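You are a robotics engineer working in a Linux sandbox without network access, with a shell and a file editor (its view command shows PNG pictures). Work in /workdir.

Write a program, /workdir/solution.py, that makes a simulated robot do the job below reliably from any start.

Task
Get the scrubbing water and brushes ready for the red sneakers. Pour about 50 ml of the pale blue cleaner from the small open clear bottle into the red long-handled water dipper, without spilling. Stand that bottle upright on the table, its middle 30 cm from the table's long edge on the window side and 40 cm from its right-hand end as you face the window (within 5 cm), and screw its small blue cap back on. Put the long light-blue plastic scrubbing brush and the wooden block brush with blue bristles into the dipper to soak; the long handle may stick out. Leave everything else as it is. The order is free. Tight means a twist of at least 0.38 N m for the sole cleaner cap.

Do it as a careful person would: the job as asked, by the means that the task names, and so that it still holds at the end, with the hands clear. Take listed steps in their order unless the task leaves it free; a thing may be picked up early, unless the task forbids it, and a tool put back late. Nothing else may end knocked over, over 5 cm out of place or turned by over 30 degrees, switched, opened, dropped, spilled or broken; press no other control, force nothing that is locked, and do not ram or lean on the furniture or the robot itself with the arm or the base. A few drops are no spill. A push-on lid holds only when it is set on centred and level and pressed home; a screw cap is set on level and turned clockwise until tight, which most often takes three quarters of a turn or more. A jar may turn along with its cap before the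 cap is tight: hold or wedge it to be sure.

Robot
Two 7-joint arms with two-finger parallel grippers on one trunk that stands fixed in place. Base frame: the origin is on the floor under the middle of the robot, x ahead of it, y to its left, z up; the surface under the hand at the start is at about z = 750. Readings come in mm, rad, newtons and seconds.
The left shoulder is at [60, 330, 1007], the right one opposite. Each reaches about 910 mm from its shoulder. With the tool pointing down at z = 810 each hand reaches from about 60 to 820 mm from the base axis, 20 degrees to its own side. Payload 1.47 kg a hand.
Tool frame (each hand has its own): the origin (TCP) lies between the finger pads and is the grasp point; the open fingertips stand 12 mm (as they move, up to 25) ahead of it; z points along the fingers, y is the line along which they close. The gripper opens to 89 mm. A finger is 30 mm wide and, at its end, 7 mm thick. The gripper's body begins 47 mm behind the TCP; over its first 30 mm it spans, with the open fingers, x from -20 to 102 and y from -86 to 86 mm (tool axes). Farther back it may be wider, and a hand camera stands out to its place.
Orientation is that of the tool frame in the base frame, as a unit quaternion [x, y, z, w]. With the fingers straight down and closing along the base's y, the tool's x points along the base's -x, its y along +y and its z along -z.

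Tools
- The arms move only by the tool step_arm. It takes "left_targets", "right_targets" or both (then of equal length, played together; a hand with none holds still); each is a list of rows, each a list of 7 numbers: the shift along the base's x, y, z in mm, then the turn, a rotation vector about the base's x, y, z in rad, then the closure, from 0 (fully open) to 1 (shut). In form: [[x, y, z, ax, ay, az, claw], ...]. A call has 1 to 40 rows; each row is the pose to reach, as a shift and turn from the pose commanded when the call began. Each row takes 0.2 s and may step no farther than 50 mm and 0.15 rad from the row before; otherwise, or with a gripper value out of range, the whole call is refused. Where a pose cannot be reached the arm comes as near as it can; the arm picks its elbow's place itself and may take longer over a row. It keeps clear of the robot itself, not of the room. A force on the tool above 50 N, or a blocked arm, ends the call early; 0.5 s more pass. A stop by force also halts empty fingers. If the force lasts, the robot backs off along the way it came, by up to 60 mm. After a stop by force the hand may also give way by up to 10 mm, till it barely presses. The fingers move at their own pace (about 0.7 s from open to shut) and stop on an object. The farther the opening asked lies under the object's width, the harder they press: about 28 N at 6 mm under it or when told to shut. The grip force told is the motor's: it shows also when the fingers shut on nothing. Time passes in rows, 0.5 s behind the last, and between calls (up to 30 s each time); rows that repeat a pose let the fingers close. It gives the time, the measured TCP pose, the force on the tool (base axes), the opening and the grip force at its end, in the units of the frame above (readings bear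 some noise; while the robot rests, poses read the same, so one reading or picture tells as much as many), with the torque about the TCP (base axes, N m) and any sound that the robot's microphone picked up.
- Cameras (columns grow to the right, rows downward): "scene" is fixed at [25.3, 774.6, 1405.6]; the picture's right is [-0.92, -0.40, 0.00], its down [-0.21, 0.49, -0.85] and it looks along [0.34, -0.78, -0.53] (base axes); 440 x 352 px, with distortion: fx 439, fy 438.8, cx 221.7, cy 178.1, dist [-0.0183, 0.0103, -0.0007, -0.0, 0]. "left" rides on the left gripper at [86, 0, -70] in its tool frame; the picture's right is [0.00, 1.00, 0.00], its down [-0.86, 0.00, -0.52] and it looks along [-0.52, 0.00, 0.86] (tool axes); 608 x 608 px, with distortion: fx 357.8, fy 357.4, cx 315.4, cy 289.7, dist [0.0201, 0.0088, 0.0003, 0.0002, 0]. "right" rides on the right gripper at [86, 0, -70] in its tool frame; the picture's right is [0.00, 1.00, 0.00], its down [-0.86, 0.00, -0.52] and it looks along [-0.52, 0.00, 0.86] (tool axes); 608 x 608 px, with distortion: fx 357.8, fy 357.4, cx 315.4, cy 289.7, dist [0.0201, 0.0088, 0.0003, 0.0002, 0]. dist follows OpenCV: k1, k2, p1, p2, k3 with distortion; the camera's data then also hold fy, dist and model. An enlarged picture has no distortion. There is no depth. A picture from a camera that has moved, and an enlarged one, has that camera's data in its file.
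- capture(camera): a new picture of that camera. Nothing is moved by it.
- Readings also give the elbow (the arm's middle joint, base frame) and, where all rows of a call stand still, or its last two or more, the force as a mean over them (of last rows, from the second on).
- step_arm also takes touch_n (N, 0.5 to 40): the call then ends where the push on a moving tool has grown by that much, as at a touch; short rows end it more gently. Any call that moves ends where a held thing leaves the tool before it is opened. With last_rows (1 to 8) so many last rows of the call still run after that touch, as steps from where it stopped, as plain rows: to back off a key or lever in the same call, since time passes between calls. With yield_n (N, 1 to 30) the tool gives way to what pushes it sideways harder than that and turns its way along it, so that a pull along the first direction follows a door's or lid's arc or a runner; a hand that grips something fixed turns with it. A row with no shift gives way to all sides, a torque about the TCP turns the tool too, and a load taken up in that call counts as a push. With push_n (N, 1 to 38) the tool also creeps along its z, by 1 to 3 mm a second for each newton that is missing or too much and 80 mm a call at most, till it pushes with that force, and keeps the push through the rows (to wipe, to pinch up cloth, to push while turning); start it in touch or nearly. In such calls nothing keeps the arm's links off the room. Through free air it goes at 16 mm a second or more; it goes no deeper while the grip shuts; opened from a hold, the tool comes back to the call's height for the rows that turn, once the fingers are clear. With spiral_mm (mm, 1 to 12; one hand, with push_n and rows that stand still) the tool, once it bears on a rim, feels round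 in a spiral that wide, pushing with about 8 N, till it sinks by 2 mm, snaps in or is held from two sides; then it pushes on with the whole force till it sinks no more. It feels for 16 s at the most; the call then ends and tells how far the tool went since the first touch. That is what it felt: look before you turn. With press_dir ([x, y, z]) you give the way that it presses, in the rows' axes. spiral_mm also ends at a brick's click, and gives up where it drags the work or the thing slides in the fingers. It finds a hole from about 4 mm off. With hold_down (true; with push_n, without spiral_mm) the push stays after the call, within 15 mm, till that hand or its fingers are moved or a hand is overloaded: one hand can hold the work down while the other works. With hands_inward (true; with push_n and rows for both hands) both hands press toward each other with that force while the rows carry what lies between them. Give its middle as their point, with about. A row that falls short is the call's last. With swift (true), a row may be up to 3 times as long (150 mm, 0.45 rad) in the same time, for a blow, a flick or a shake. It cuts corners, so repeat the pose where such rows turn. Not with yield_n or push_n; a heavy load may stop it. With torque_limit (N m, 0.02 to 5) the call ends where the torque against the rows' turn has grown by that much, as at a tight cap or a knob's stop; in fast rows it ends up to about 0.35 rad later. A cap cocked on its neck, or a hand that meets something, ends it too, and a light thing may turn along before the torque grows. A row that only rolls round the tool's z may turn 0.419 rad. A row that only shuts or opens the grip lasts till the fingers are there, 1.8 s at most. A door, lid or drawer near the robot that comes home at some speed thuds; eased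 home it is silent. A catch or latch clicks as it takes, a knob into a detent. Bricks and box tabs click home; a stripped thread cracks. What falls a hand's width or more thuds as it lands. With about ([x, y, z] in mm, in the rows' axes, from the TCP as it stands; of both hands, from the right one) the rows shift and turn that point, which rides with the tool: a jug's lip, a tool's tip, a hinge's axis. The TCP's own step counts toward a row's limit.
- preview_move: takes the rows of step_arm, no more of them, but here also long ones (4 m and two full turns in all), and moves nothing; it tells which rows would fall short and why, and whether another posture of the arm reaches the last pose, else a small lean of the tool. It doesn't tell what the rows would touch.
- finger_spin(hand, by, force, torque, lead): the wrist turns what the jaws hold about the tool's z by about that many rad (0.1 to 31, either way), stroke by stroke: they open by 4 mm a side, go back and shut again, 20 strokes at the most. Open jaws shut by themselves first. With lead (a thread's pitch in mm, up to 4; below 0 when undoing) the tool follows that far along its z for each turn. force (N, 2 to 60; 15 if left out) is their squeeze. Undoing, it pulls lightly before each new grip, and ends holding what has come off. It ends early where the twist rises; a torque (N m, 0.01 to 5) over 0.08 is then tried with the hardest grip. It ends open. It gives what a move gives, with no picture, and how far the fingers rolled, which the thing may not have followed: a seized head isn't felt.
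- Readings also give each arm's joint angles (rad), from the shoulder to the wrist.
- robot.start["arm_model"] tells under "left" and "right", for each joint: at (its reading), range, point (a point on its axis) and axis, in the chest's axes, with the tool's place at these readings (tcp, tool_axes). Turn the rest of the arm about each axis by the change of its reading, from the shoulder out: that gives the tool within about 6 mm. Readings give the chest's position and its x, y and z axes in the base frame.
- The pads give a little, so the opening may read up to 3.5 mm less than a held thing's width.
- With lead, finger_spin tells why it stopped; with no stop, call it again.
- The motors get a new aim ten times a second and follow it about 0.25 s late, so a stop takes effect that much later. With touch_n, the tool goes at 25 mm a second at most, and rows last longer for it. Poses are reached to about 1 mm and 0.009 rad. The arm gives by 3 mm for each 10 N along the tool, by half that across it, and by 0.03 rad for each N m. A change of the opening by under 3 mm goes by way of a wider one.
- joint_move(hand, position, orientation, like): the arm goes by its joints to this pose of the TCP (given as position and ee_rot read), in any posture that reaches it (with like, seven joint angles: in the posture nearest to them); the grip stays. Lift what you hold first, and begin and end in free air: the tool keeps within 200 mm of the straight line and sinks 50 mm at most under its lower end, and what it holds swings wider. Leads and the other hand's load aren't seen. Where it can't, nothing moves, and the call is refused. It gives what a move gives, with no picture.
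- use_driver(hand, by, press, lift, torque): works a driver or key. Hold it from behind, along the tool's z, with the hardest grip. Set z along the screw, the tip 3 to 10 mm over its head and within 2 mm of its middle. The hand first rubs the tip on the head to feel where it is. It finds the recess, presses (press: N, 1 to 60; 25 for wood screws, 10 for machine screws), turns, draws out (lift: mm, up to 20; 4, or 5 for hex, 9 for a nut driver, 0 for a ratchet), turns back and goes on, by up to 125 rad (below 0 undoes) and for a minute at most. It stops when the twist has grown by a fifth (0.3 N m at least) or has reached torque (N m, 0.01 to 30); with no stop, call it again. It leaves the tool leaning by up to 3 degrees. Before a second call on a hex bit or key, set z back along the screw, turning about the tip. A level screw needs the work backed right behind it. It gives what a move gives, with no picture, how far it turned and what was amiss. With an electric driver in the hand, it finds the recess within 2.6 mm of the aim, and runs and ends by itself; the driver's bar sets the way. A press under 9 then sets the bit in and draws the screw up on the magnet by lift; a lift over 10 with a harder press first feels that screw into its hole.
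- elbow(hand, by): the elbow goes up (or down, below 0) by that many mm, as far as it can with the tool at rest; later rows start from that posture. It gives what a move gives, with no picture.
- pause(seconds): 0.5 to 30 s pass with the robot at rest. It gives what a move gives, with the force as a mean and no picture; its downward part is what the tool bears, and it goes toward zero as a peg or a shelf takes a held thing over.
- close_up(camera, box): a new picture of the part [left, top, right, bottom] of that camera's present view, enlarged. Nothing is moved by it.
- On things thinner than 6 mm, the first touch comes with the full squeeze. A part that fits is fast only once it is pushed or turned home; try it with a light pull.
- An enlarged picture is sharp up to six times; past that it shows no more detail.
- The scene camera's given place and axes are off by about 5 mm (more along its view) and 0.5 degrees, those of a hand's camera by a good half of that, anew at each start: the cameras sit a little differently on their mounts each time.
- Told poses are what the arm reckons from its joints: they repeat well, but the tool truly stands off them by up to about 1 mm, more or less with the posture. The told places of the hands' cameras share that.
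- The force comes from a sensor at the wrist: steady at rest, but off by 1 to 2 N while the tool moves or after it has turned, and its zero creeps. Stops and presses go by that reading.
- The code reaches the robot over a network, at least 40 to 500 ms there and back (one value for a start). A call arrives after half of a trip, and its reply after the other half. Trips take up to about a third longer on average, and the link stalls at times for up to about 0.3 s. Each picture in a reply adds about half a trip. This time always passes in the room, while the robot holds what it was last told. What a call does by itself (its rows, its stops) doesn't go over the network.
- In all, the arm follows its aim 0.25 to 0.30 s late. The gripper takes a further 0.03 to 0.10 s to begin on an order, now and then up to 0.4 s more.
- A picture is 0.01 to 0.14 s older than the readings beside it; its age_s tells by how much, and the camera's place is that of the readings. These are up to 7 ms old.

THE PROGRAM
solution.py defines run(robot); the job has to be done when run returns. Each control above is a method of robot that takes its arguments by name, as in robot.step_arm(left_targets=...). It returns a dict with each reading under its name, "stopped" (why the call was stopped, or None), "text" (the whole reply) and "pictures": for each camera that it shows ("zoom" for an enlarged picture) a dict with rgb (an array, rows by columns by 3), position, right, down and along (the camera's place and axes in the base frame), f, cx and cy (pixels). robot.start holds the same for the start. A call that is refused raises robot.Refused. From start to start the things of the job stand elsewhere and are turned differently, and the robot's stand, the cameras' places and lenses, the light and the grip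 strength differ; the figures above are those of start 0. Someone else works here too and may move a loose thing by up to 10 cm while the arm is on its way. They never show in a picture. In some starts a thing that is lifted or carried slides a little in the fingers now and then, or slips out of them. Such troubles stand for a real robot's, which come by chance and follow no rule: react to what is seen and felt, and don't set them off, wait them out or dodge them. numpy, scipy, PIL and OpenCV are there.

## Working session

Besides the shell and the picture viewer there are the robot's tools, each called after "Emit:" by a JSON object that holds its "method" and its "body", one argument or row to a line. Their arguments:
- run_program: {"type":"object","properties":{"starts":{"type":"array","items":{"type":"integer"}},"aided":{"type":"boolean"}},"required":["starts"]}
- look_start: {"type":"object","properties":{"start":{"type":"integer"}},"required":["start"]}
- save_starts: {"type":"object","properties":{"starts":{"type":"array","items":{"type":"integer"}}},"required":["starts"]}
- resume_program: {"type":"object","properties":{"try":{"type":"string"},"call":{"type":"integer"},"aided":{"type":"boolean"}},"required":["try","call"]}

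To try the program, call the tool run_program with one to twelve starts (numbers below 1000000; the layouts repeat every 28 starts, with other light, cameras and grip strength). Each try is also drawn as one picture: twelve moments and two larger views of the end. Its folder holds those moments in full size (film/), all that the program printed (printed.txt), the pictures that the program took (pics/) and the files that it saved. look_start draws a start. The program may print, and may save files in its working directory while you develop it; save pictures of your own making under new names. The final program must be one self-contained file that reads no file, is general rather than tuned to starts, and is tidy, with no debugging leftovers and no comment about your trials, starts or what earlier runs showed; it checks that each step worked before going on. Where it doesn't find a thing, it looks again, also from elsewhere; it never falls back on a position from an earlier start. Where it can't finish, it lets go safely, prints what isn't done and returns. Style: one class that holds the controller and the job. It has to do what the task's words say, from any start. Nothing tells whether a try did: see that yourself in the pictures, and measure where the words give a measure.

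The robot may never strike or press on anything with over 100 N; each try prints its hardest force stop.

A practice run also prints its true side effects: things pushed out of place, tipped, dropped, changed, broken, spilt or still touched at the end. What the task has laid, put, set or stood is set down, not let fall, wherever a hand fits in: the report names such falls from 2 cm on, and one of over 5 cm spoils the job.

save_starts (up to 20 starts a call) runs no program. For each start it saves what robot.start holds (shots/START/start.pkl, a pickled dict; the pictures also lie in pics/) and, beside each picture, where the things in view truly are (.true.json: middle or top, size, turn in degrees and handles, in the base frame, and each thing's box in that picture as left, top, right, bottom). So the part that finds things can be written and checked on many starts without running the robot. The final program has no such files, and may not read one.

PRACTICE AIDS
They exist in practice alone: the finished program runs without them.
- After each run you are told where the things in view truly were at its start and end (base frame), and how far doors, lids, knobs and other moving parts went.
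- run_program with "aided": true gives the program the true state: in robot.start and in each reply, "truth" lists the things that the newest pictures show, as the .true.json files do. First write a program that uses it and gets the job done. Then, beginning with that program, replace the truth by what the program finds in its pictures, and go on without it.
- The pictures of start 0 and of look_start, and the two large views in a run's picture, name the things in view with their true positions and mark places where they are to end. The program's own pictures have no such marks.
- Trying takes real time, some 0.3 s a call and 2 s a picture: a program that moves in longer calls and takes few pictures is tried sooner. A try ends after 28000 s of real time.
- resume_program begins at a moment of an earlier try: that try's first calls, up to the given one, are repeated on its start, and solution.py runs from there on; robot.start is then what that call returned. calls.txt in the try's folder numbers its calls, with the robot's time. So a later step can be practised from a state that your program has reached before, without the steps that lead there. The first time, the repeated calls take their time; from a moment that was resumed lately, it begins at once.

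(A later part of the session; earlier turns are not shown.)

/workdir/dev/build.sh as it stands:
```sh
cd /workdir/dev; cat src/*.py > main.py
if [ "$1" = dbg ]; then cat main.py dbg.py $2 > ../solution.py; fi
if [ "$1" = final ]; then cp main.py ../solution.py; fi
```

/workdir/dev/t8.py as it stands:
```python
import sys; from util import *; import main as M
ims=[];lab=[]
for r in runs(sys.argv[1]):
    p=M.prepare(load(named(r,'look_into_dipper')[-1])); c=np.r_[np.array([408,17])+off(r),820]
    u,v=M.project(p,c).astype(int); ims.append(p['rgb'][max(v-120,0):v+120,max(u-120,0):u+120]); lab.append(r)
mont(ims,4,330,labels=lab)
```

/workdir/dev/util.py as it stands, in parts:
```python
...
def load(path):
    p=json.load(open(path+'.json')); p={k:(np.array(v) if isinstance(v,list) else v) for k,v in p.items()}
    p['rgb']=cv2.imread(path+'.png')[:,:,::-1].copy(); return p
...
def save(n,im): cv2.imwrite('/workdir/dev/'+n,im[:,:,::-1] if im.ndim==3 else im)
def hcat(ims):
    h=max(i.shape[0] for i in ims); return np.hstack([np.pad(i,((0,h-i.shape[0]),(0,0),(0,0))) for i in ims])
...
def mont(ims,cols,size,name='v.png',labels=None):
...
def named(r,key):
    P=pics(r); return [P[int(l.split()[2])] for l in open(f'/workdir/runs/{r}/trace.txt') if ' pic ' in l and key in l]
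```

Emit:
{"method": "run_program", "body": {
  "starts": [150,151,152,153,154,155,156,157,158,159,160,161]
}}

```text
start 150: the program ran to its end; ended at 277 s after 164 calls; force stops 0; side effects: none; picture: runs/039_start150/film.png
truly, at the start (base frame, mm): sole cleaner bottle middle [631.0, -59.0, 808.0], turned 18.0 degrees; red water dipper middle [318.0, 9.0, 812.0], turned -125.0 degrees; right table top top [556.0, -330.0, 750.0], turned -90.0 degrees; blue scrubbing brush middle [339.0, 247.0, 765.0], turned -111.0 degrees; blue-bristled block brush middle [245.0, 170.0, 771.0], turned -90.0 degrees; soap pump middle [449.0, 152.0, 912.0], slid to -0.0 (shut 0.0, open 10.0); pump top middle [448.0, 156.0, 823.0], turned -90.0 degrees; white spray cap middle [539.0, 118.0, 867.0], turned -102.0 degrees; white cleaner spray button middle [542.0, 161.0, 856.0], slid to -0.0 (shut 0.0, open 4.0); clear spray cap middle [542.0, 161.0, 848.0], turned -90.0 degrees; soap pump bottle middle [448.0, 156.0, 813.0], turned -90.0 degrees; sole cleaner cap middle [470.0, -180.0, 757.0], turned -90.0 degrees; waterproofing spray can middle [539.0, 118.0, 805.0], turned -102.0 degrees; white cleaner spray middle [542.0, 161.0, 798.0], turned -90.0 degrees; phone middle [346.0, -302.0, 755.0], turned -95.0 degrees; right red sneaker middle [485.0, 403.0, 801.0], turned -41.0 degrees
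truly, at the end (base frame, mm): sole cleaner bottle middle [609.0, -175.0, 808.0], turned -4.0 degrees; red water dipper middle [319.0, 10.0, 812.0], turned -125.0 degrees; right table top top [556.0, -330.0, 750.0], turned -90.0 degrees; blue scrubbing brush middle [314.0, 83.0, 872.0], turned 130.0 degrees; blue-bristled block brush middle [367.0, 80.0, 820.0], turned 149.0 degrees; soap pump middle [449.0, 152.0, 912.0], slid to -0.0 (shut 0.0, open 10.0); pump top middle [448.0, 156.0, 823.0], turned -90.0 degrees; glass jar middle [615.0, -365.0, 836.0], turned -90.0 degrees; small spray bottle trigger middle [789.0, -471.0, 930.0], turned to -0.0 degrees (shut 0.0, open 20.0); sole cleaner cap middle [609.0, -175.0, 862.0], turned -179.0 degrees; white spray cap middle [539.0, 118.0, 867.0], turned -102.0 degrees; soap pump bottle middle [448.0, 156.0, 813.0], turned -90.0 degrees; white cleaner spray button middle [542.0, 161.0, 856.0], slid to -0.0 (shut 0.0, open 4.0); clear spray cap middle [542.0, 161.0, 848.0], turned -90.0 degrees; waterproofing spray can middle [539.0, 118.0, 805.0], turned -102.0 degrees; white cleaner spray middle [542.0, 161.0, 798.0], turned -90.0 degrees
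truly, parts that move: soap pump slides from 0 (shut) to 10 (open) mm: -0 at the start, -0 to -0 on the way, -0 at the end; white cleaner spray button slides from 0 (shut) to 4 (open) mm: -0 at the start, -0 to -0 on the way, -0 at the end; small spray bottle trigger turns from 0 (shut) to 20 (open) degrees: -0 at the start, -0 to -0 on the way, -0 at the end
Poured about 49 ml of the cleaner.
The cap is tight after 353 degrees.
The block brush is in the dipper.
The long brush is in the dipper.
The job is done.

start 151: the program ran to its end; ended at 290 s after 162 calls; force stops 0; side effects: none; picture: runs/039_start151/film.png
truly, at the start (base frame, mm): sole cleaner bottle middle [600.0, -159.0, 808.0], turned -110.0 degrees; red water dipper middle [318.0, -91.0, 812.0], turned -125.0 degrees; right table top top [556.0, -430.0, 750.0], turned -90.0 degrees; blue scrubbing brush middle [339.0, 147.0, 765.0], turned -111.0 degrees; blue-bristled block brush middle [245.0, 70.0, 771.0], turned -90.0 degrees; soap pump middle [449.0, 52.0, 912.0], slid to -0.0 (shut 0.0, open 10.0); pump top middle [448.0, 56.0, 823.0], turned -90.0 degrees; white spray cap middle [539.0, 18.0, 867.0], turned -102.0 degrees; white cleaner spray button middle [542.0, 61.0, 856.0], slid to -0.0 (shut 0.0, open 4.0); clear spray cap middle [542.0, 61.0, 848.0], turned -90.0 degrees; soap pump bottle middle [448.0, 56.0, 813.0], turned -90.0 degrees; waterproofing spray can middle [539.0, 18.0, 805.0], turned -102.0 degrees; white cleaner spray middle [542.0, 61.0, 798.0], turned -90.0 degrees; right red sneaker middle [485.0, 304.0, 801.0], turned -41.0 degrees; outer lace end middle [661.0, 144.0, 788.0]
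truly, at the end (base frame, mm): sole cleaner bottle middle [609.0, -270.0, 808.0], turned -122.0 degrees; red water dipper middle [318.0, -91.0, 812.0], turned -125.0 degrees; right table top top [556.0, -430.0, 750.0], turned -90.0 degrees; blue scrubbing brush middle [331.0, 2.0, 871.0], turned 100.0 degrees; blue-bristled block brush middle [372.0, -26.0, 822.0], turned 124.0 degrees; soap pump middle [449.0, 52.0, 912.0], slid to -0.0 (shut 0.0, open 10.0); pump top middle [448.0, 56.0, 823.0], turned -90.0 degrees; glass jar middle [615.0, -465.0, 836.0], turned -90.0 degrees; sole cleaner cap middle [609.0, -270.0, 862.0], turned -169.0 degrees; small spray bottle trigger middle [790.0, -571.0, 930.0], turned to -0.0 degrees (shut 0.0, open 20.0); white spray cap middle [539.0, 18.0, 867.0], turned -102.0 degrees; soap pump bottle middle [448.0, 56.0, 813.0], turned -90.0 degrees; white cleaner spray button middle [542.0, 61.0, 856.0], slid to -0.0 (shut 0.0, open 4.0); clear spray cap middle [542.0, 61.0, 848.0], turned -90.0 degrees; waterproofing spray can middle [539.0, 18.0, 805.0], turned -102.0 degrees; white cleaner spray middle [542.0, 61.0, 798.0], turned -90.0 degrees
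truly, parts that move: soap pump slides from 0 (shut) to 10 (open) mm: -0 at the start, -0 to -0 on the way, -0 at the end; white cleaner spray button slides from 0 (shut) to 4 (open) mm: -0 at the start, -0 to -0 on the way, -0 at the end; small spray bottle trigger turns from 0 (shut) to 20 (open) degrees: -0 at the start, -0 to -0 on the way, -0 at the end
Poured about 48 ml of the cleaner.
The cap is tight after 353 degrees.
The block brush is in the dipper.
The long brush is in the dipper.
The job is done.

start 152: the program ran to its end; ended at 325 s after 162 calls; force stops 0; side effects: none; picture: runs/039_start152/film.png
truly, at the start (base frame, mm): sole cleaner bottle middle [612.0, -181.0, 808.0], turned 24.0 degrees; red water dipper middle [368.0, -91.0, 812.0], turned -125.0 degrees; right table top top [606.0, -430.0, 750.0], turned -90.0 degrees; blue scrubbing brush middle [389.0, 147.0, 765.0], turned -111.0 degrees; blue-bristled block brush middle [295.0, 70.0, 771.0], turned -90.0 degrees; soap pump middle [499.0, 52.0, 912.0], slid to -0.0 (shut 0.0, open 10.0); pump top middle [498.0, 56.0, 823.0], turned -90.0 degrees; soap pump bottle middle [498.0, 56.0, 813.0], turned -90.0 degrees; white spray cap middle [589.0, 18.0, 867.0], turned -102.0 degrees; white cleaner spray button middle [592.0, 61.0, 856.0], slid to -0.0 (shut 0.0, open 4.0); clear spray cap middle [592.0, 61.0, 848.0], turned -90.0 degrees; right red sneaker middle [535.0, 303.0, 801.0], turned -41.0 degrees; waterproofing spray can middle [589.0, 18.0, 805.0], turned -102.0 degrees; white cleaner spray middle [592.0, 61.0, 798.0], turned -90.0 degrees
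truly, at the end (base frame, mm): sole cleaner bottle middle [653.0, -270.0, 808.0], turned 6.0 degrees; red water dipper middle [368.0, -91.0, 812.0], turned -125.0 degrees; right table top top [606.0, -430.0, 750.0], turned -90.0 degrees; blue scrubbing brush middle [379.0, 3.0, 871.0], turned 99.0 degrees; blue-bristled block brush middle [422.0, -26.0, 821.0], turned 124.0 degrees; soap pump middle [499.0, 52.0, 912.0], slid to -0.0 (shut 0.0, open 10.0); pump top middle [498.0, 56.0, 823.0], turned -90.0 degrees; glass jar middle [665.0, -465.0, 836.0], turned -90.0 degrees; sole cleaner cap middle [653.0, -270.0, 862.0], turned -168.0 degrees; small spray bottle trigger middle [839.0, -571.0, 930.0], turned to -0.0 degrees (shut 0.0, open 20.0); white spray cap middle [589.0, 18.0, 867.0], turned -102.0 degrees; soap pump bottle middle [498.0, 56.0, 813.0], turned -90.0 degrees; white cleaner spray button middle [592.0, 61.0, 856.0], slid to -0.0 (shut 0.0, open 4.0); clear spray cap middle [592.0, 61.0, 848.0], turned -90.0 degrees; waterproofing spray can middle [589.0, 18.0, 805.0], turned -102.0 degrees; white cleaner spray middle [592.0, 61.0, 798.0], turned -90.0 degrees
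truly, parts that move: soap pump slides from 0 (shut) to 10 (open) mm: -0 at the start, -0 to -0 on the way, -0 at the end; white cleaner spray button slides from 0 (shut) to 4 (open) mm: -0 at the start, -0 to -0 on the way, -0 at the end; small spray bottle trigger turns from 0 (shut) to 20 (open) degrees: -0 at the start, -0 to -0 on the way, -0 at the end
Poured about 51 ml of the cleaner.
The cap is tight after 353 degrees.
The block brush is in the dipper.
The long brush is in the dipper.
The job is done.

start 153: the program ran to its end; ended at 391 s after 191 calls; force stops 0; side effects: none; picture: runs/039_start153/film.png
truly, at the start (base frame, mm): sole cleaner bottle middle [628.0, -89.0, 808.0], turned 2.0 degrees; red water dipper middle [318.0, 9.0, 812.0], turned -125.0 degrees; right table top top [556.0, -330.0, 750.0], turned -90.0 degrees; blue scrubbing brush middle [339.0, 247.0, 765.0], turned -111.0 degrees; blue-bristled block brush middle [245.0, 170.0, 771.0], turned -90.0 degrees; soap pump middle [449.0, 152.0, 912.0], slid to -0.0 (shut 0.0, open 10.0); pump top middle [448.0, 156.0, 823.0], turned -90.0 degrees; white spray cap middle [539.0, 118.0, 867.0], turned -102.0 degrees; white cleaner spray button middle [542.0, 161.0, 856.0], slid to -0.0 (shut 0.0, open 4.0); soap pump bottle middle [448.0, 156.0, 813.0], turned -90.0 degrees; clear spray cap middle [542.0, 161.0, 848.0], turned -90.0 degrees; waterproofing spray can middle [539.0, 118.0, 805.0], turned -102.0 degrees; white cleaner spray middle [542.0, 161.0, 798.0], turned -90.0 degrees; sole cleaner cap middle [470.0, -180.0, 757.0], turned -90.0 degrees; right red sneaker middle [485.0, 403.0, 801.0], turned -41.0 degrees; phone middle [346.0, -302.0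, 755.0], turned -95.0 degrees
truly, at the end (base frame, mm): sole cleaner bottle middle [611.0, -168.0, 808.0], turned -4.0 degrees; red water dipper middle [318.0, 9.0, 812.0], turned -125.0 degrees; right table top top [556.0, -330.0, 750.0], turned -90.0 degrees; blue scrubbing brush middle [324.0, 85.0, 868.0], turned 129.0 degrees; blue-bristled block brush middle [367.0, 84.0, 817.0], turned 151.0 degrees; soap pump middle [449.0, 152.0, 912.0], slid to -0.0 (shut 0.0, open 10.0); pump top middle [448.0, 156.0, 823.0], turned -90.0 degrees; glass jar middle [615.0, -365.0, 836.0], turned -90.0 degrees; small spray bottle trigger middle [789.0, -471.0, 930.0], turned to -0.0 degrees (shut 0.0, open 20.0); sole cleaner cap middle [611.0, -168.0, 862.0], turned -180.0 degrees; white spray cap middle [539.0, 118.0, 867.0], turned -102.0 degrees; soap pump bottle middle [448.0, 156.0, 813.0], turned -90.0 degrees; white cleaner spray button middle [542.0, 161.0, 856.0], slid to -0.0 (shut 0.0, open 4.0); clear spray cap middle [542.0, 161.0, 848.0], turned -90.0 degrees; waterproofing spray can middle [539.0, 118.0, 805.0], turned -102.0 degrees; white cleaner spray middle [542.0, 161.0, 798.0], turned -90.0 degrees
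truly, parts that move: soap pump slides from 0 (shut) to 10 (open) mm: -0 at the start, -0 to -0 on the way, -0 at the end; white cleaner spray button slides from 0 (shut) to 4 (open) mm: -0 at the start, -0 to -0 on the way, -0 at the end; small spray bottle trigger turns from 0 (shut) to 20 (open) degrees: -0 at the start, -0 to -0 on the way, -0 at the end
Mishap: the bottle slipped out of the right hand.
Poured about 50 ml of the cleaner.
The cap is tight after 352 degrees.
The block brush is in the dipper.
The long brush is in the dipper.
The job is done.

start 154: the program ran to its end; ended at 291 s after 173 calls; force stops 0; side effects: none; picture: runs/039_start154/film.png
truly, at the start (base frame, mm): sole cleaner bottle middle [679.0, -137.0, 808.0], turned 71.0 degrees; red water dipper middle [318.0, -41.0, 812.0], turned -125.0 degrees; right table top top [556.0, -380.0, 750.0], turned -90.0 degrees; blue scrubbing brush middle [339.0, 197.0, 765.0], turned -111.0 degrees; blue-bristled block brush middle [245.0, 120.0, 771.0], turned -90.0 degrees; soap pump middle [449.0, 102.0, 912.0], slid to -0.0 (shut 0.0, open 10.0); pump top middle [448.0, 106.0, 823.0], turned -90.0 degrees; white spray cap middle [539.0, 68.0, 867.0], turned -102.0 degrees; white cleaner spray button middle [542.0, 111.0, 856.0], slid to -0.0 (shut 0.0, open 4.0); clear spray cap middle [542.0, 111.0, 848.0], turned -90.0 degrees; soap pump bottle middle [448.0, 106.0, 813.0], turned -90.0 degrees; waterproofing spray can middle [539.0, 68.0, 805.0], turned -102.0 degrees; white cleaner spray middle [542.0, 111.0, 798.0], turned -90.0 degrees; sole cleaner cap middle [470.0, -230.0, 757.0], turned -90.0 degrees; right red sneaker middle [485.0, 353.0,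 801.0], turned -41.0 degrees; phone middle [346.0, -352.0, 755.0], turned -95.0 degrees
truly, at the end (base frame, mm): sole cleaner bottle middle [608.0, -220.0, 808.0], turned 66.0 degrees; red water dipper middle [318.0, -41.0, 812.0], turned -125.0 degrees; right table top top [556.0, -380.0, 750.0], turned -90.0 degrees; blue scrubbing brush middle [319.0, 41.0, 871.0], turned 119.0 degrees; blue-bristled block brush middle [367.0, 29.0, 820.0], turned 140.0 degrees; soap pump middle [449.0, 102.0, 912.0], slid to -0.0 (shut 0.0, open 10.0); pump top middle [448.0, 106.0, 823.0], turned -90.0 degrees; glass jar middle [615.0, -415.0, 836.0], turned -90.0 degrees; small spray bottle trigger middle [789.0, -521.0, 930.0], turned to -0.0 degrees (shut 0.0, open 20.0); sole cleaner cap middle [608.0, -220.0, 862.0], turned -168.0 degrees; white spray cap middle [539.0, 68.0, 867.0], turned -102.0 degrees; soap pump bottle middle [448.0, 106.0, 813.0], turned -90.0 degrees; white cleaner spray button middle [542.0, 111.0, 856.0], slid to -0.0 (shut 0.0, open 4.0); clear spray cap middle [542.0, 111.0, 848.0], turned -90.0 degrees; waterproofing spray can middle [539.0, 68.0, 805.0], turned -102.0 degrees; white cleaner spray middle [542.0, 111.0, 798.0], turned -90.0 degrees
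truly, parts that move: soap pump slides from 0 (shut) to 10 (open) mm: -0 at the start, -0 to -0 on the way, -0 at the end; white cleaner spray button slides from 0 (shut) to 4 (open) mm: -0 at the start, -0 to -0 on the way, -0 at the end; small spray bottle trigger turns from 0 (shut) to 20 (open) degrees: -0 at the start, -0 to -0 on the way, -0 at the end
Poured about 51 ml of the cleaner.
The cap is tight after 353 degrees.
The block brush is in the dipper.
The long brush is in the dipper.
The job is done.

start 155: the program ran to its end; ended at 308 s after 163 calls; force stops 0; side effects: none; picture: runs/039_start155/film.png
truly, at the start (base frame, mm): sole cleaner bottle middle [638.0, -197.0, 808.0], turned 65.0 degrees; red water dipper middle [318.0, -91.0, 812.0], turned -125.0 degrees; right table top top [556.0, -430.0, 750.0], turned -90.0 degrees; blue scrubbing brush middle [339.0, 147.0, 765.0], turned -111.0 degrees; blue-bristled block brush middle [245.0, 70.0, 771.0], turned -90.0 degrees; soap pump middle [449.0, 52.0, 912.0], slid to -0.0 (shut 0.0, open 10.0); white spray cap middle [539.0, 18.0, 867.0], turned -102.0 degrees; pump top middle [448.0, 56.0, 823.0], turned -90.0 degrees; white cleaner spray button middle [542.0, 61.0, 856.0], slid to -0.0 (shut 0.0, open 4.0); clear spray cap middle [542.0, 61.0, 848.0], turned -90.0 degrees; soap pump bottle middle [448.0, 56.0, 813.0], turned -90.0 degrees; waterproofing spray can middle [539.0, 18.0, 805.0], turned -102.0 degrees; white cleaner spray middle [542.0, 61.0, 798.0], turned -90.0 degrees; outer lace end middle [661.0, 144.0, 788.0]; left red sneaker middle [704.0, -44.0, 834.0], turned 5.0 degrees; right red sneaker middle [485.0, 303.0, 801.0], turned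 -41.0 degrees
truly, at the end (base frame, mm): sole cleaner bottle middle [610.0, -271.0, 808.0], turned 67.0 degrees; red water dipper middle [318.0, -91.0, 812.0], turned -125.0 degrees; right table top top [556.0, -430.0, 750.0], turned -90.0 degrees; blue scrubbing brush middle [331.0, 1.0, 872.0], turned 98.0 degrees; blue-bristled block brush middle [372.0, -25.0, 818.0], turned 123.0 degrees; soap pump middle [449.0, 52.0, 912.0], slid to -0.0 (shut 0.0, open 10.0); pump top middle [448.0, 56.0, 823.0], turned -90.0 degrees; glass jar middle [615.0, -465.0, 836.0], turned -90.0 degrees; sole cleaner cap middle [610.0, -271.0, 862.0], turned -170.0 degrees; small spray bottle trigger middle [789.0, -571.0, 930.0], turned to -0.0 degrees (shut 0.0, open 20.0); white spray cap middle [539.0, 18.0, 867.0], turned -102.0 degrees; soap pump bottle middle [448.0, 56.0, 813.0], turned -90.0 degrees; white cleaner spray button middle [542.0, 61.0, 856.0], slid to -0.0 (shut 0.0, open 4.0); clear spray cap middle [542.0, 61.0, 848.0], turned -90.0 degrees; waterproofing spray can middle [539.0, 18.0, 805.0], turned -102.0 degrees; white cleaner spray middle [542.0, 61.0, 798.0], turned -90.0 degrees
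truly, parts that move: soap pump slides from 0 (shut) to 10 (open) mm: -0 at the start, -0 to -0 on the way, -0 at the end; white cleaner spray button slides from 0 (shut) to 4 (open) mm: -0 at the start, -0 to -0 on the way, -0 at the end; small spray bottle trigger turns from 0 (shut) to 20 (open) degrees: -0 at the start, -0 to -0 on the way, -0 at the end
Poured about 48 ml of the cleaner.
The cap is tight after 353 degrees.
The block brush is in the dipper.
The long brush is in the dipper.
The job is done.

start 156: the program ran to its end; ended at 322 s after 173 calls; force stops 0; side effects: none; picture: runs/039_start156/film.png
truly, at the start (base frame, mm): sole cleaner bottle middle [666.0, -106.0, 808.0], turned -53.0 degrees; red water dipper middle [318.0, -41.0, 812.0], turned -125.0 degrees; right table top top [556.0, -380.0, 750.0], turned -90.0 degrees; blue scrubbing brush middle [339.0, 197.0, 765.0], turned -111.0 degrees; blue-bristled block brush middle [245.0, 120.0, 771.0], turned -90.0 degrees; soap pump middle [449.0, 102.0, 912.0], slid to -0.0 (shut 0.0, open 10.0); pump top middle [448.0, 106.0, 823.0], turned -90.0 degrees; white spray cap middle [539.0, 68.0, 867.0], turned -102.0 degrees; white cleaner spray button middle [542.0, 111.0, 856.0], slid to -0.0 (shut 0.0, open 4.0); clear spray cap middle [542.0, 111.0, 848.0], turned -90.0 degrees; soap pump bottle middle [448.0, 106.0, 813.0], turned -90.0 degrees; waterproofing spray can middle [539.0, 68.0, 805.0], turned -102.0 degrees; white cleaner spray middle [542.0, 111.0, 798.0], turned -90.0 degrees; sole cleaner cap middle [470.0, -230.0, 757.0], turned -90.0 degrees; right red sneaker middle [485.0, 353.0, 801.0], turned -41.0 degrees; phone middle [346.0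, -352.0, 755.0], turned -95.0 degrees
truly, at the end (base frame, mm): sole cleaner bottle middle [608.0, -213.0, 808.0], turned -75.0 degrees; red water dipper middle [319.0, -41.0, 812.0], turned -125.0 degrees; right table top top [556.0, -380.0, 750.0], turned -90.0 degrees; blue scrubbing brush middle [313.0, 35.0, 872.0], turned 127.0 degrees; blue-bristled block brush middle [367.0, 28.0, 820.0], turned 141.0 degrees; soap pump middle [449.0, 102.0, 912.0], slid to -0.0 (shut 0.0, open 10.0); pump top middle [448.0, 106.0, 823.0], turned -90.0 degrees; glass jar middle [615.0, -415.0, 836.0], turned -90.0 degrees; sole cleaner cap middle [608.0, -213.0, 862.0], turned -168.0 degrees; small spray bottle trigger middle [789.0, -521.0, 930.0], turned to -0.0 degrees (shut 0.0, open 20.0); white spray cap middle [539.0, 68.0, 867.0], turned -102.0 degrees; soap pump bottle middle [448.0, 106.0, 813.0], turned -90.0 degrees; white cleaner spray button middle [542.0, 111.0, 856.0], slid to -0.0 (shut 0.0, open 4.0); clear spray cap middle [542.0, 111.0, 848.0], turned -90.0 degrees; waterproofing spray can middle [539.0, 68.0, 805.0], turned -102.0 degrees; white cleaner spray middle [542.0, 111.0, 798.0], turned -90.0 degrees
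truly, parts that move: soap pump slides from 0 (shut) to 10 (open) mm: -0 at the start, -0 to -0 on the way, -0 at the end; white cleaner spray button slides from 0 (shut) to 4 (open) mm: -0 at the start, -0 to -0 on the way, -0 at the end; small spray bottle trigger turns from 0 (shut) to 20 (open) degrees: -0 at the start, -0 to -0 on the way, -0 at the end
Poured about 48 ml of the cleaner.
The cap is tight after 354 degrees.
The block brush is in the dipper.
The long brush is in the dipper.
The job is done.

start 157: the program ran to its end; ended at 313 s after 163 calls; force stops 0; side effects: none; picture: runs/039_start157/film.png
truly, at the start (base frame, mm): sole cleaner bottle middle [556.0, -159.0, 808.0], turned 41.0 degrees; red water dipper middle [318.0, -41.0, 812.0], turned -125.0 degrees; right table top top [556.0, -380.0, 750.0], turned -90.0 degrees; blue scrubbing brush middle [339.0, 197.0, 765.0], turned -111.0 degrees; blue-bristled block brush middle [245.0, 120.0, 771.0], turned -90.0 degrees; soap pump middle [449.0, 102.0, 912.0], slid to -0.0 (shut 0.0, open 10.0); pump top middle [448.0, 106.0, 823.0], turned -90.0 degrees; white spray cap middle [539.0, 68.0, 867.0], turned -102.0 degrees; white cleaner spray button middle [542.0, 111.0, 856.0], slid to -0.0 (shut 0.0, open 4.0); clear spray cap middle [542.0, 111.0, 848.0], turned -90.0 degrees; sole cleaner cap middle [470.0, -230.0, 757.0], turned -90.0 degrees; soap pump bottle middle [448.0, 106.0, 813.0], turned -90.0 degrees; phone middle [346.0, -352.0, 755.0], turned -95.0 degrees; waterproofing spray can middle [539.0, 68.0, 805.0], turned -102.0 degrees; white cleaner spray middle [542.0, 111.0, 798.0], turned -90.0 degrees
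truly, at the end (base frame, mm): sole cleaner bottle middle [608.0, -216.0, 808.0], turned 14.0 degrees; red water dipper middle [318.0, -41.0, 812.0], turned -125.0 degrees; right table top top [556.0, -380.0, 750.0], turned -90.0 degrees; blue scrubbing brush middle [323.0, 44.0, 871.0], turned 111.0 degrees; blue-bristled block brush middle [368.0, 27.0, 820.0], turned 137.0 degrees; soap pump middle [449.0, 102.0, 912.0], slid to -0.0 (shut 0.0, open 10.0); pump top middle [448.0, 106.0, 823.0], turned -90.0 degrees; glass jar middle [615.0, -415.0, 836.0], turned -90.0 degrees; small spray bottle trigger middle [789.0, -521.0, 930.0], turned to -0.0 degrees (shut 0.0, open 20.0); sole cleaner cap middle [608.0, -216.0, 862.0], turned -167.0 degrees; white spray cap middle [539.0, 68.0, 867.0], turned -102.0 degrees; soap pump bottle middle [448.0, 106.0, 813.0], turned -90.0 degrees; white cleaner spray button middle [542.0, 111.0, 856.0], slid to -0.0 (shut 0.0, open 4.0); clear spray cap middle [542.0, 111.0, 848.0], turned -90.0 degrees; waterproofing spray can middle [539.0, 68.0, 805.0], turned -102.0 degrees; white cleaner spray middle [542.0, 111.0, 798.0], turned -90.0 degrees
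truly, parts that move: soap pump slides from 0 (shut) to 10 (open) mm: -0 at the start, -0 to -0 on the way, -0 at the end; white cleaner spray button slides from 0 (shut) to 4 (open) mm: -0 at the start, -0 to -0 on the way, -0 at the end; small spray bottle trigger turns from 0 (shut) to 20 (open) degrees: -0 at the start, -0 to -0 on the way, -0 at the end
Poured about 51 ml of the cleaner.
The cap is tight after 353 degrees.
The block brush is in the dipper.
The long brush is in the dipper.
The job is done.

start 158: the program ran to its end; ended at 301 s after 173 calls; force stops 0; side effects: none; picture: runs/039_start158/film.png
truly, at the start (base frame, mm): sole cleaner bottle middle [700.0, -157.0, 808.0], turned -10.0 degrees; red water dipper middle [368.0, -41.0, 812.0], turned -125.0 degrees; right table top top [606.0, -380.0, 750.0], turned -90.0 degrees; blue scrubbing brush middle [389.0, 197.0, 765.0], turned -111.0 degrees; blue-bristled block brush middle [295.0, 120.0, 771.0], turned -90.0 degrees; soap pump middle [499.0, 102.0, 912.0], slid to -0.0 (shut 0.0, open 10.0); pump top middle [498.0, 106.0, 823.0], turned -90.0 degrees; white spray cap middle [589.0, 68.0, 867.0], turned -102.0 degrees; white cleaner spray button middle [592.0, 111.0, 856.0], slid to -0.0 (shut 0.0, open 4.0); soap pump bottle middle [498.0, 106.0, 813.0], turned -90.0 degrees; clear spray cap middle [592.0, 111.0, 848.0], turned -90.0 degrees; waterproofing spray can middle [589.0, 68.0, 805.0], turned -102.0 degrees
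truly, at the end (base frame, mm): sole cleaner bottle middle [654.0, -222.0, 808.0], turned -14.0 degrees; red water dipper middle [368.0, -41.0, 812.0], turned -125.0 degrees; right table top top [606.0, -380.0, 750.0], turned -90.0 degrees; blue scrubbing brush middle [360.0, 31.0, 874.0], turned 131.0 degrees; blue-bristled block brush middle [417.0, 29.0, 820.0], turned 146.0 degrees; soap pump middle [499.0, 102.0, 912.0], slid to -0.0 (shut 0.0, open 10.0); pump top middle [498.0, 106.0, 823.0], turned -90.0 degrees; glass jar middle [665.0, -415.0, 836.0], turned -90.0 degrees; sole cleaner cap middle [654.0, -222.0, 862.0], turned -163.0 degrees; small spray bottle trigger middle [839.0, -521.0, 930.0], turned to -0.0 degrees (shut 0.0, open 20.0); white spray cap middle [589.0, 68.0, 867.0], turned -102.0 degrees; soap pump bottle middle [498.0, 106.0, 813.0], turned -90.0 degrees; white cleaner spray button middle [592.0, 111.0, 856.0], slid to -0.0 (shut 0.0, open 4.0); clear spray cap middle [592.0, 111.0, 848.0], turned -90.0 degrees; waterproofing spray can middle [589.0, 68.0, 805.0], turned -102.0 degrees; white cleaner spray middle [592.0, 111.0, 798.0], turned -90.0 degrees
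truly, parts that move: soap pump slides from 0 (shut) to 10 (open) mm: -0 at the start, -0 to -0 on the way, -0 at the end; white cleaner spray button slides from 0 (shut) to 4 (open) mm: -0 at the start, -0 to -0 on the way, -0 at the end; small spray bottle trigger turns from 0 (shut) to 20 (open) degrees: -0 at the start, -0 to -0 on the way, -0 at the end
Poured about 51 ml of the cleaner.
The cap is tight after 352 degrees.
The block brush is in the dipper.
The long brush is in the dipper.
The job is done.

start 159: the program ran to its end; ended at 291 s after 160 calls; force stops 0; side effects: none; picture: runs/039_start159/film.png
truly, at the start (base frame, mm): sole cleaner bottle middle [582.0, -157.0, 808.0], turned -43.0 degrees; red water dipper middle [318.0, -41.0, 812.0], turned -125.0 degrees; right table top top [556.0, -380.0, 750.0], turned -90.0 degrees; blue scrubbing brush middle [339.0, 197.0, 765.0], turned -111.0 degrees; blue-bristled block brush middle [245.0, 120.0, 771.0], turned -90.0 degrees; soap pump middle [449.0, 102.0, 912.0], slid to -0.0 (shut 0.0, open 10.0); pump top middle [448.0, 106.0, 823.0], turned -90.0 degrees; white spray cap middle [539.0, 68.0, 867.0], turned -102.0 degrees; white cleaner spray button middle [542.0, 111.0, 856.0], slid to -0.0 (shut 0.0, open 4.0); clear spray cap middle [542.0, 111.0, 848.0], turned -90.0 degrees; sole cleaner cap middle [470.0, -230.0, 757.0], turned -90.0 degrees; soap pump bottle middle [448.0, 106.0, 813.0], turned -90.0 degrees; phone middle [346.0, -352.0, 755.0], turned -95.0 degrees; waterproofing spray can middle [539.0, 68.0, 805.0], turned -102.0 degrees; white cleaner spray middle [542.0, 111.0, 798.0], turned -90.0 degrees
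truly, at the end (base frame, mm): sole cleaner bottle middle [613.0, -217.0, 808.0], turned -60.0 degrees; red water dipper middle [321.0, -40.0, 812.0], turned -125.0 degrees; right table top top [556.0, -380.0, 750.0], turned -90.0 degrees; blue scrubbing brush middle [316.0, 30.0, 871.0], turned 134.0 degrees; blue-bristled block brush middle [369.0, 31.0, 820.0], turned 151.0 degrees; soap pump middle [449.0, 102.0, 912.0], slid to -0.0 (shut 0.0, open 10.0); pump top middle [448.0, 106.0, 823.0], turned -90.0 degrees; glass jar middle [615.0, -415.0, 836.0], turned -90.0 degrees; small spray bottle trigger middle [789.0, -521.0, 930.0], turned to -0.0 degrees (shut 0.0, open 20.0); sole cleaner cap middle [613.0, -217.0, 862.0], turned -166.0 degrees; white spray cap middle [539.0, 68.0, 867.0], turned -102.0 degrees; soap pump bottle middle [448.0, 106.0, 813.0], turned -90.0 degrees; white cleaner spray button middle [542.0, 111.0, 856.0], slid to -0.0 (shut 0.0, open 4.0); clear spray cap middle [542.0, 111.0, 848.0], turned -90.0 degrees; waterproofing spray can middle [539.0, 68.0, 805.0], turned -102.0 degrees; white cleaner spray middle [542.0, 111.0, 798.0], turned -90.0 degrees
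truly, parts that move: soap pump slides from 0 (shut) to 10 (open) mm: -0 at the start, -0 to -0 on the way, -0 at the end; white cleaner spray button slides from 0 (shut) to 4 (open) mm: -0 at the start, -0 to -0 on the way, -0 at the end; small spray bottle trigger turns from 0 (shut) to 20 (open) degrees: -0 at the start, -0 to -0 on the way, -0 at the end
Poured about 51 ml of the cleaner.
The cap is tight after 353 degrees.
The block brush is in the dipper.
The long brush is in the dipper.
The job is done.

start 160: the program ran to its end; ended at 308 s after 166 calls; force stops 0; side effects: none; picture: runs/039_start160/film.png
truly, at the start (base frame, mm): sole cleaner bottle middle [657.0, -139.0, 808.0], turned 108.0 degrees; red water dipper middle [318.0, -41.0, 812.0], turned -125.0 degrees; right table top top [556.0, -380.0, 750.0], turned -90.0 degrees; blue scrubbing brush middle [339.0, 197.0, 765.0], turned -111.0 degrees; blue-bristled block brush middle [245.0, 120.0, 771.0], turned -90.0 degrees; soap pump middle [449.0, 102.0, 912.0], slid to -0.0 (shut 0.0, open 10.0); pump top middle [448.0, 106.0, 823.0], turned -90.0 degrees; sole cleaner cap middle [470.0, -230.0, 757.0], turned -90.0 degrees; white spray cap middle [539.0, 68.0, 867.0], turned -102.0 degrees; phone middle [346.0, -352.0, 755.0], turned -95.0 degrees; white cleaner spray button middle [542.0, 111.0, 856.0], slid to -0.0 (shut 0.0, open 4.0); clear spray cap middle [542.0, 111.0, 848.0], turned -90.0 degrees; soap pump bottle middle [448.0, 106.0, 813.0], turned -90.0 degrees; waterproofing spray can middle [539.0, 68.0, 805.0], turned -102.0 degrees
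truly, at the end (base frame, mm): sole cleaner bottle middle [607.0, -220.0, 808.0], turned 101.0 degrees; red water dipper middle [318.0, -41.0, 812.0], turned -125.0 degrees; right table top top [556.0, -380.0, 750.0], turned -90.0 degrees; blue scrubbing brush middle [314.0, 35.0, 872.0], turned 126.0 degrees; blue-bristled block brush middle [367.0, 28.0, 820.0], turned 142.0 degrees; soap pump middle [449.0, 102.0, 912.0], slid to -0.0 (shut 0.0, open 10.0); pump top middle [448.0, 106.0, 823.0], turned -90.0 degrees; glass jar middle [615.0, -415.0, 836.0], turned -90.0 degrees; sole cleaner cap middle [607.0, -220.0, 862.0], turned -168.0 degrees; small spray bottle trigger middle [789.0, -521.0, 930.0], turned to -0.0 degrees (shut 0.0, open 20.0); white spray cap middle [539.0, 68.0, 867.0], turned -102.0 degrees; soap pump bottle middle [448.0, 106.0, 813.0], turned -90.0 degrees; white cleaner spray button middle [542.0, 111.0, 856.0], slid to -0.0 (shut 0.0, open 4.0); clear spray cap middle [542.0, 111.0, 848.0], turned -90.0 degrees; waterproofing spray can middle [539.0, 68.0, 805.0], turned -102.0 degrees; white cleaner spray middle [542.0, 111.0, 798.0], turned -90.0 degrees
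truly, parts that move: soap pump slides from 0 (shut) to 10 (open) mm: -0 at the start, -0 to -0 on the way, -0 at the end; white cleaner spray button slides from 0 (shut) to 4 (open) mm: -0 at the start, -0 to -0 on the way, -0 at the end; small spray bottle trigger turns from 0 (shut) to 20 (open) degrees: -0 at the start, -0 to -0 on the way, -0 at the end
Poured about 50 ml of the cleaner.
The cap is tight after 353 degrees.
The block brush is in the dipper.
The long brush is in the dipper.
The job is done.

start 161: the program ran to its end; ended at 282 s after 163 calls; force stops 0; side effects: none; picture: runs/039_start161/film.png
truly, at the start (base frame, mm): sole cleaner bottle middle [557.0, -54.0, 808.0], turned 68.0 degrees; red water dipper middle [318.0, 9.0, 812.0], turned -125.0 degrees; right table top top [556.0, -330.0, 750.0], turned -90.0 degrees; blue scrubbing brush middle [339.0, 247.0, 765.0], turned -111.0 degrees; blue-bristled block brush middle [245.0, 170.0, 771.0], turned -90.0 degrees; soap pump middle [449.0, 152.0, 912.0], slid to -0.0 (shut 0.0, open 10.0); pump top middle [448.0, 156.0, 823.0], turned -90.0 degrees; sole cleaner cap middle [470.0, -180.0, 757.0], turned -90.0 degrees; white spray cap middle [539.0, 118.0, 867.0], turned -102.0 degrees; white cleaner spray button middle [542.0, 161.0, 856.0], slid to -0.0 (shut 0.0, open 4.0); phone middle [346.0, -302.0, 755.0], turned -95.0 degrees; clear spray cap middle [542.0, 161.0, 848.0], turned -90.0 degrees; soap pump bottle middle [448.0, 156.0, 813.0], turned -90.0 degrees; waterproofing spray can middle [539.0, 118.0, 805.0], turned -102.0 degrees; glass jar middle [615.0, -365.0, 836.0], turned -90.0 degrees
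truly, at the end (base frame, mm): sole cleaner bottle middle [607.0, -167.0, 808.0], turned 47.0 degrees; red water dipper middle [319.0, 9.0, 812.0], turned -125.0 degrees; right table top top [556.0, -330.0, 750.0], turned -90.0 degrees; blue scrubbing brush middle [319.0, 71.0, 869.0], turned 153.0 degrees; blue-bristled block brush middle [358.0, 85.0, 817.0], turned 179.0 degrees; soap pump middle [449.0, 152.0, 912.0], slid to -0.0 (shut 0.0, open 10.0); pump top middle [448.0, 156.0, 823.0], turned -90.0 degrees; glass jar middle [615.0, -365.0, 836.0], turned -90.0 degrees; sole cleaner cap middle [607.0, -167.0, 862.0], turned 179.0 degrees; small spray bottle trigger middle [789.0, -471.0, 930.0], turned to -0.0 degrees (shut 0.0, open 20.0); white spray cap middle [539.0, 118.0, 867.0], turned -102.0 degrees; soap pump bottle middle [448.0, 156.0, 813.0], turned -90.0 degrees; white cleaner spray button middle [542.0, 161.0, 856.0], slid to -0.0 (shut 0.0, open 4.0); clear spray cap middle [542.0, 161.0, 848.0], turned -90.0 degrees; waterproofing spray can middle [539.0, 118.0, 805.0], turned -102.0 degrees; white cleaner spray middle [542.0, 161.0, 798.0], turned -90.0 degrees
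truly, parts that move: soap pump slides from 0 (shut) to 10 (open) mm: -0 at the start, -0 to -0 on the way, -0 at the end; white cleaner spray button slides from 0 (shut) to 4 (open) mm: -0 at the start, -0 to -0 on the way, -0 at the end; small spray bottle trigger turns from 0 (shut) to 20 (open) degrees: -0 at the start, -0 to -0 on the way, -0 at the end
Poured about 50 ml of the cleaner.
The cap is tight after 354 degrees.
The block brush is in the dipper.
The long brush is in the dipper.
The job is done.
```

```bash
cd /workdir/dev; cp -r src src_039; grep -B7 -A1 "PRINT Mishap" ../runs/039_start153/trace.txt | cut -c1-250; grep -h "see_level" ../runs/039_start153/trace.txt | tr '\n' ' '; python3 t8.py 039; python3 - <<'E'
from util import *
im=cv2.imread('v.png')[:,:,::-1]
r='039_start153'; F=named(r,'approach/look')[:4]+named(r,'stand_bottle/look')[:2]
mont([load(f)['rgb'] for f in F],2,330,'v2.png',labels=['153 '+os.path.basename(f) for f in F])
save('v.png',hcat([im,cv2.imread('v2.png')[:,:,::-1]]))
E
```

```text
     see_level 73.0 (0.1s)
     see_level 73.0 (0.1s)
22 48.1 pour_cleaner/lift_bottle/move r [626.6, -91.8, 794.5] F [3.9, 0.1, 2.7] T [-0.31, 0.41, 0.47] w 72.0 0.0 q [0.5, 0.6, -0.3, 2.1, 2.2, 1.0, -2.7]  
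23 50.2 lift_bottle/take/grip r [626.5, -91.9, 795.0] F [3.6, 0.0, 2.9] T [-0.34, 0.43, 0.42] w 42.8 28.0 q [0.5, 0.6, -0.3, 2.1, 2.3, 1.0, -2.7]  
24 pic 9 right lift_bottle/check_seat/look
     see_slide ('bottle', [-1.6, -0.5, 2.1, 0.5, -0.2], 0.79) (0.9s)
25 54.8 pour_cleaner/lift_bottle/move r [627.3, -91.6, 909.0] F [3.8, 0.1, 3.8] T [-0.39, 0.45, 0.45] w 0.0 21.3 q [0.5, 0.3, -0.3, 2.1, 2.1, 0.9, -2.5] STOP stopped in row 11 (right hand): the held thing left the tool; the commanded pose is now the 
  PRINT Mishap: the bottle slipped out of the right hand.
26 55.8 clear_hands/clear_hand/grip l [286.1, 262.0, 1149.5] F [-0.3, -0.2, -1.2] T [-0.09, -0.06, 0.03] w 88.7 0.0 q [-0.5, -1.0, 0.0, 2.4, 0.7, 1.8, -1.6]  
     see_level 73.0 (0.1s)      see_level 73.0 (0.1s)      see_level 71.25 (0.1s)      see_level 37.0 (0.1s) 
```

View /workdir/dev/v.png

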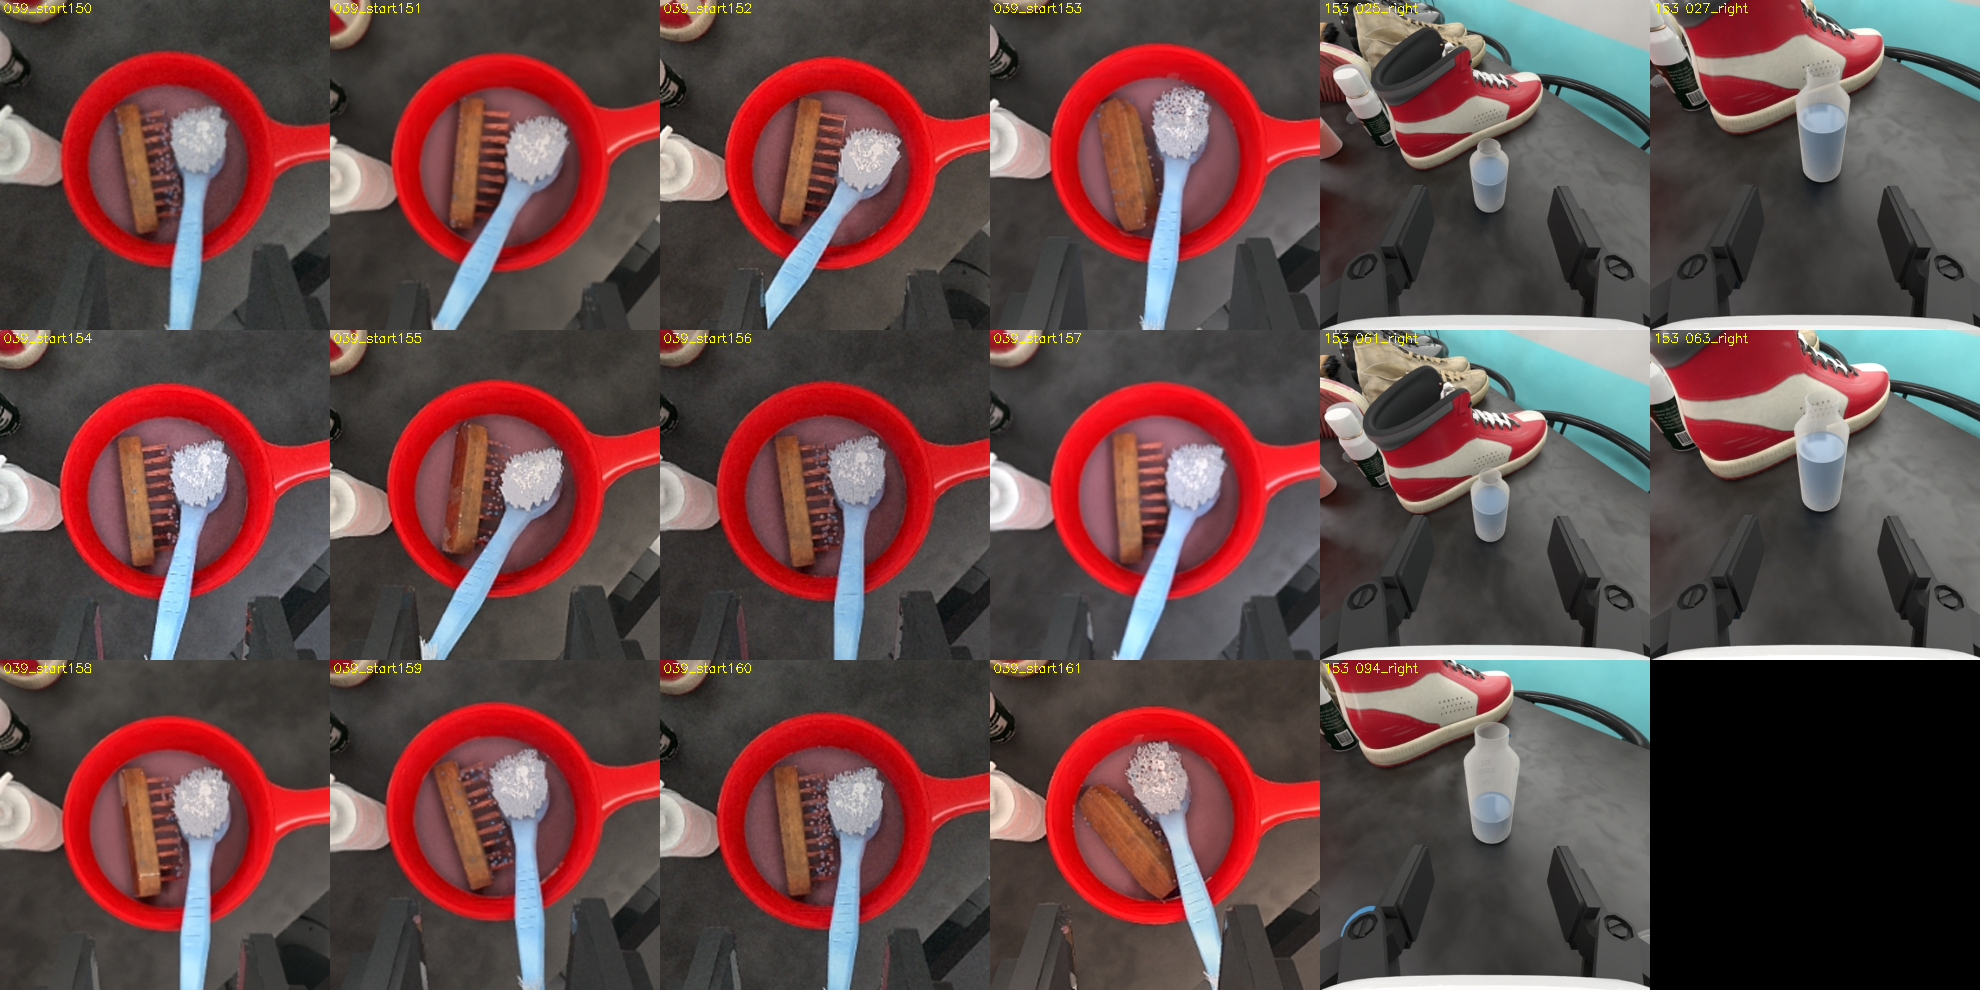

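```bash
cd /workdir/dev; sh build.sh final; python3 -c "import ast;ast.parse(open('/workdir/solution.py').read())"; grep -n "open(\|truth\|_log\|import " ../solution.py; md5sum ../solution.py; head -9 ../runs/025_start103/calls.txt
```

```text
7:import contextlib
8:import itertools
10:import cv2
11:import numpy as np
12:from scipy import ndimage, optimize
13:from scipy.spatial.transform import Rotation
de3707d62d92cb52261a2441df4b5e67  ../solution.py
1 0.3 s capture
2 1.0 s capture
3 4.8 s joint_move
4 9.3 s joint_move
5 9.8 s capture
6 12.7 s joint_move
7 13.1 s capture
8 15.9 s joint_move
9 16.3 s capture
```

Emit:
{"method": "resume_program", "body": {
  "try": "025_start103",
  "call": 7
}}

```text
start 103: the program ran to its end; ended at 434 s after 200 calls; force stops 0; side effects: none; picture: runs/040_start103/film.png
truly, at the start (base frame, mm): sole cleaner bottle middle [582.0, -157.0, 808.0], turned -43.0 degrees; red water dipper middle [318.0, -41.0, 812.0], turned -125.0 degrees; right table top top [556.0, -380.0, 750.0], turned -90.0 degrees; blue scrubbing brush middle [339.0, 197.0, 765.0], turned -111.0 degrees; blue-bristled block brush middle [245.0, 120.0, 771.0], turned -90.0 degrees; soap pump middle [449.0, 102.0, 912.0], slid to -0.0 (shut 0.0, open 10.0); pump top middle [448.0, 106.0, 823.0], turned -90.0 degrees; white spray cap middle [539.0, 68.0, 867.0], turned -102.0 degrees; white cleaner spray button middle [542.0, 111.0, 856.0], slid to -0.0 (shut 0.0, open 4.0); clear spray cap middle [542.0, 111.0, 848.0], turned -90.0 degrees; soap pump bottle middle [448.0, 106.0, 813.0], turned -90.0 degrees; phone middle [346.0, -352.0, 755.0], turned -95.0 degrees; sole cleaner cap middle [470.0, -230.0, 757.0], turned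 -90.0 degrees; waterproofing spray can middle [539.0, 68.0, 805.0], turned -102.0 degrees; white cleaner spray middle [542.0, 111.0, 798.0], turned -90.0 degrees
truly, at the end (base frame, mm): sole cleaner bottle middle [609.0, -215.0, 808.0], turned -85.0 degrees; red water dipper middle [319.0, -41.0, 812.0], turned -125.0 degrees; right table top top [556.0, -380.0, 750.0], turned -90.0 degrees; blue scrubbing brush middle [313.0, 34.0, 873.0], turned 128.0 degrees; blue-bristled block brush middle [368.0, 28.0, 820.0], turned 143.0 degrees; soap pump middle [449.0, 102.0, 912.0], slid to -0.0 (shut 0.0, open 10.0); pump top middle [448.0, 106.0, 823.0], turned -90.0 degrees; glass jar middle [615.0, -415.0, 836.0], turned -90.0 degrees; sole cleaner cap middle [609.0, -215.0, 862.0], turned -171.0 degrees; small spray bottle trigger middle [789.0, -521.0, 930.0], turned to -0.0 degrees (shut 0.0, open 20.0); white spray cap middle [539.0, 68.0, 867.0], turned -102.0 degrees; soap pump bottle middle [448.0, 106.0, 813.0], turned -90.0 degrees; white cleaner spray button middle [542.0, 111.0, 856.0], slid to -0.0 (shut 0.0, open 4.0); clear spray cap middle [542.0, 111.0, 848.0], turned -90.0 degrees; waterproofing spray can middle [539.0, 68.0, 805.0], turned -102.0 degrees; white cleaner spray middle [542.0, 111.0, 798.0], turned -90.0 degrees
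truly, parts that move: soap pump slides from 0 (shut) to 10 (open) mm: -0 at the start, -0 to -0 on the way, -0 at the end; white cleaner spray button slides from 0 (shut) to 4 (open) mm: -0 at the start, -0 to -0 on the way, -0 at the end; small spray bottle trigger turns from 0 (shut) to 20 (open) degrees: -0 at the start, -0 to -0 on the way, -0 at the end
Mishap: the bottle slipped out of the right hand.
Poured about 50 ml of the cleaner.
The cap is tight after 353 degrees.
The block brush is in the dipper.
The long brush is in the dipper.
The job is done.
```

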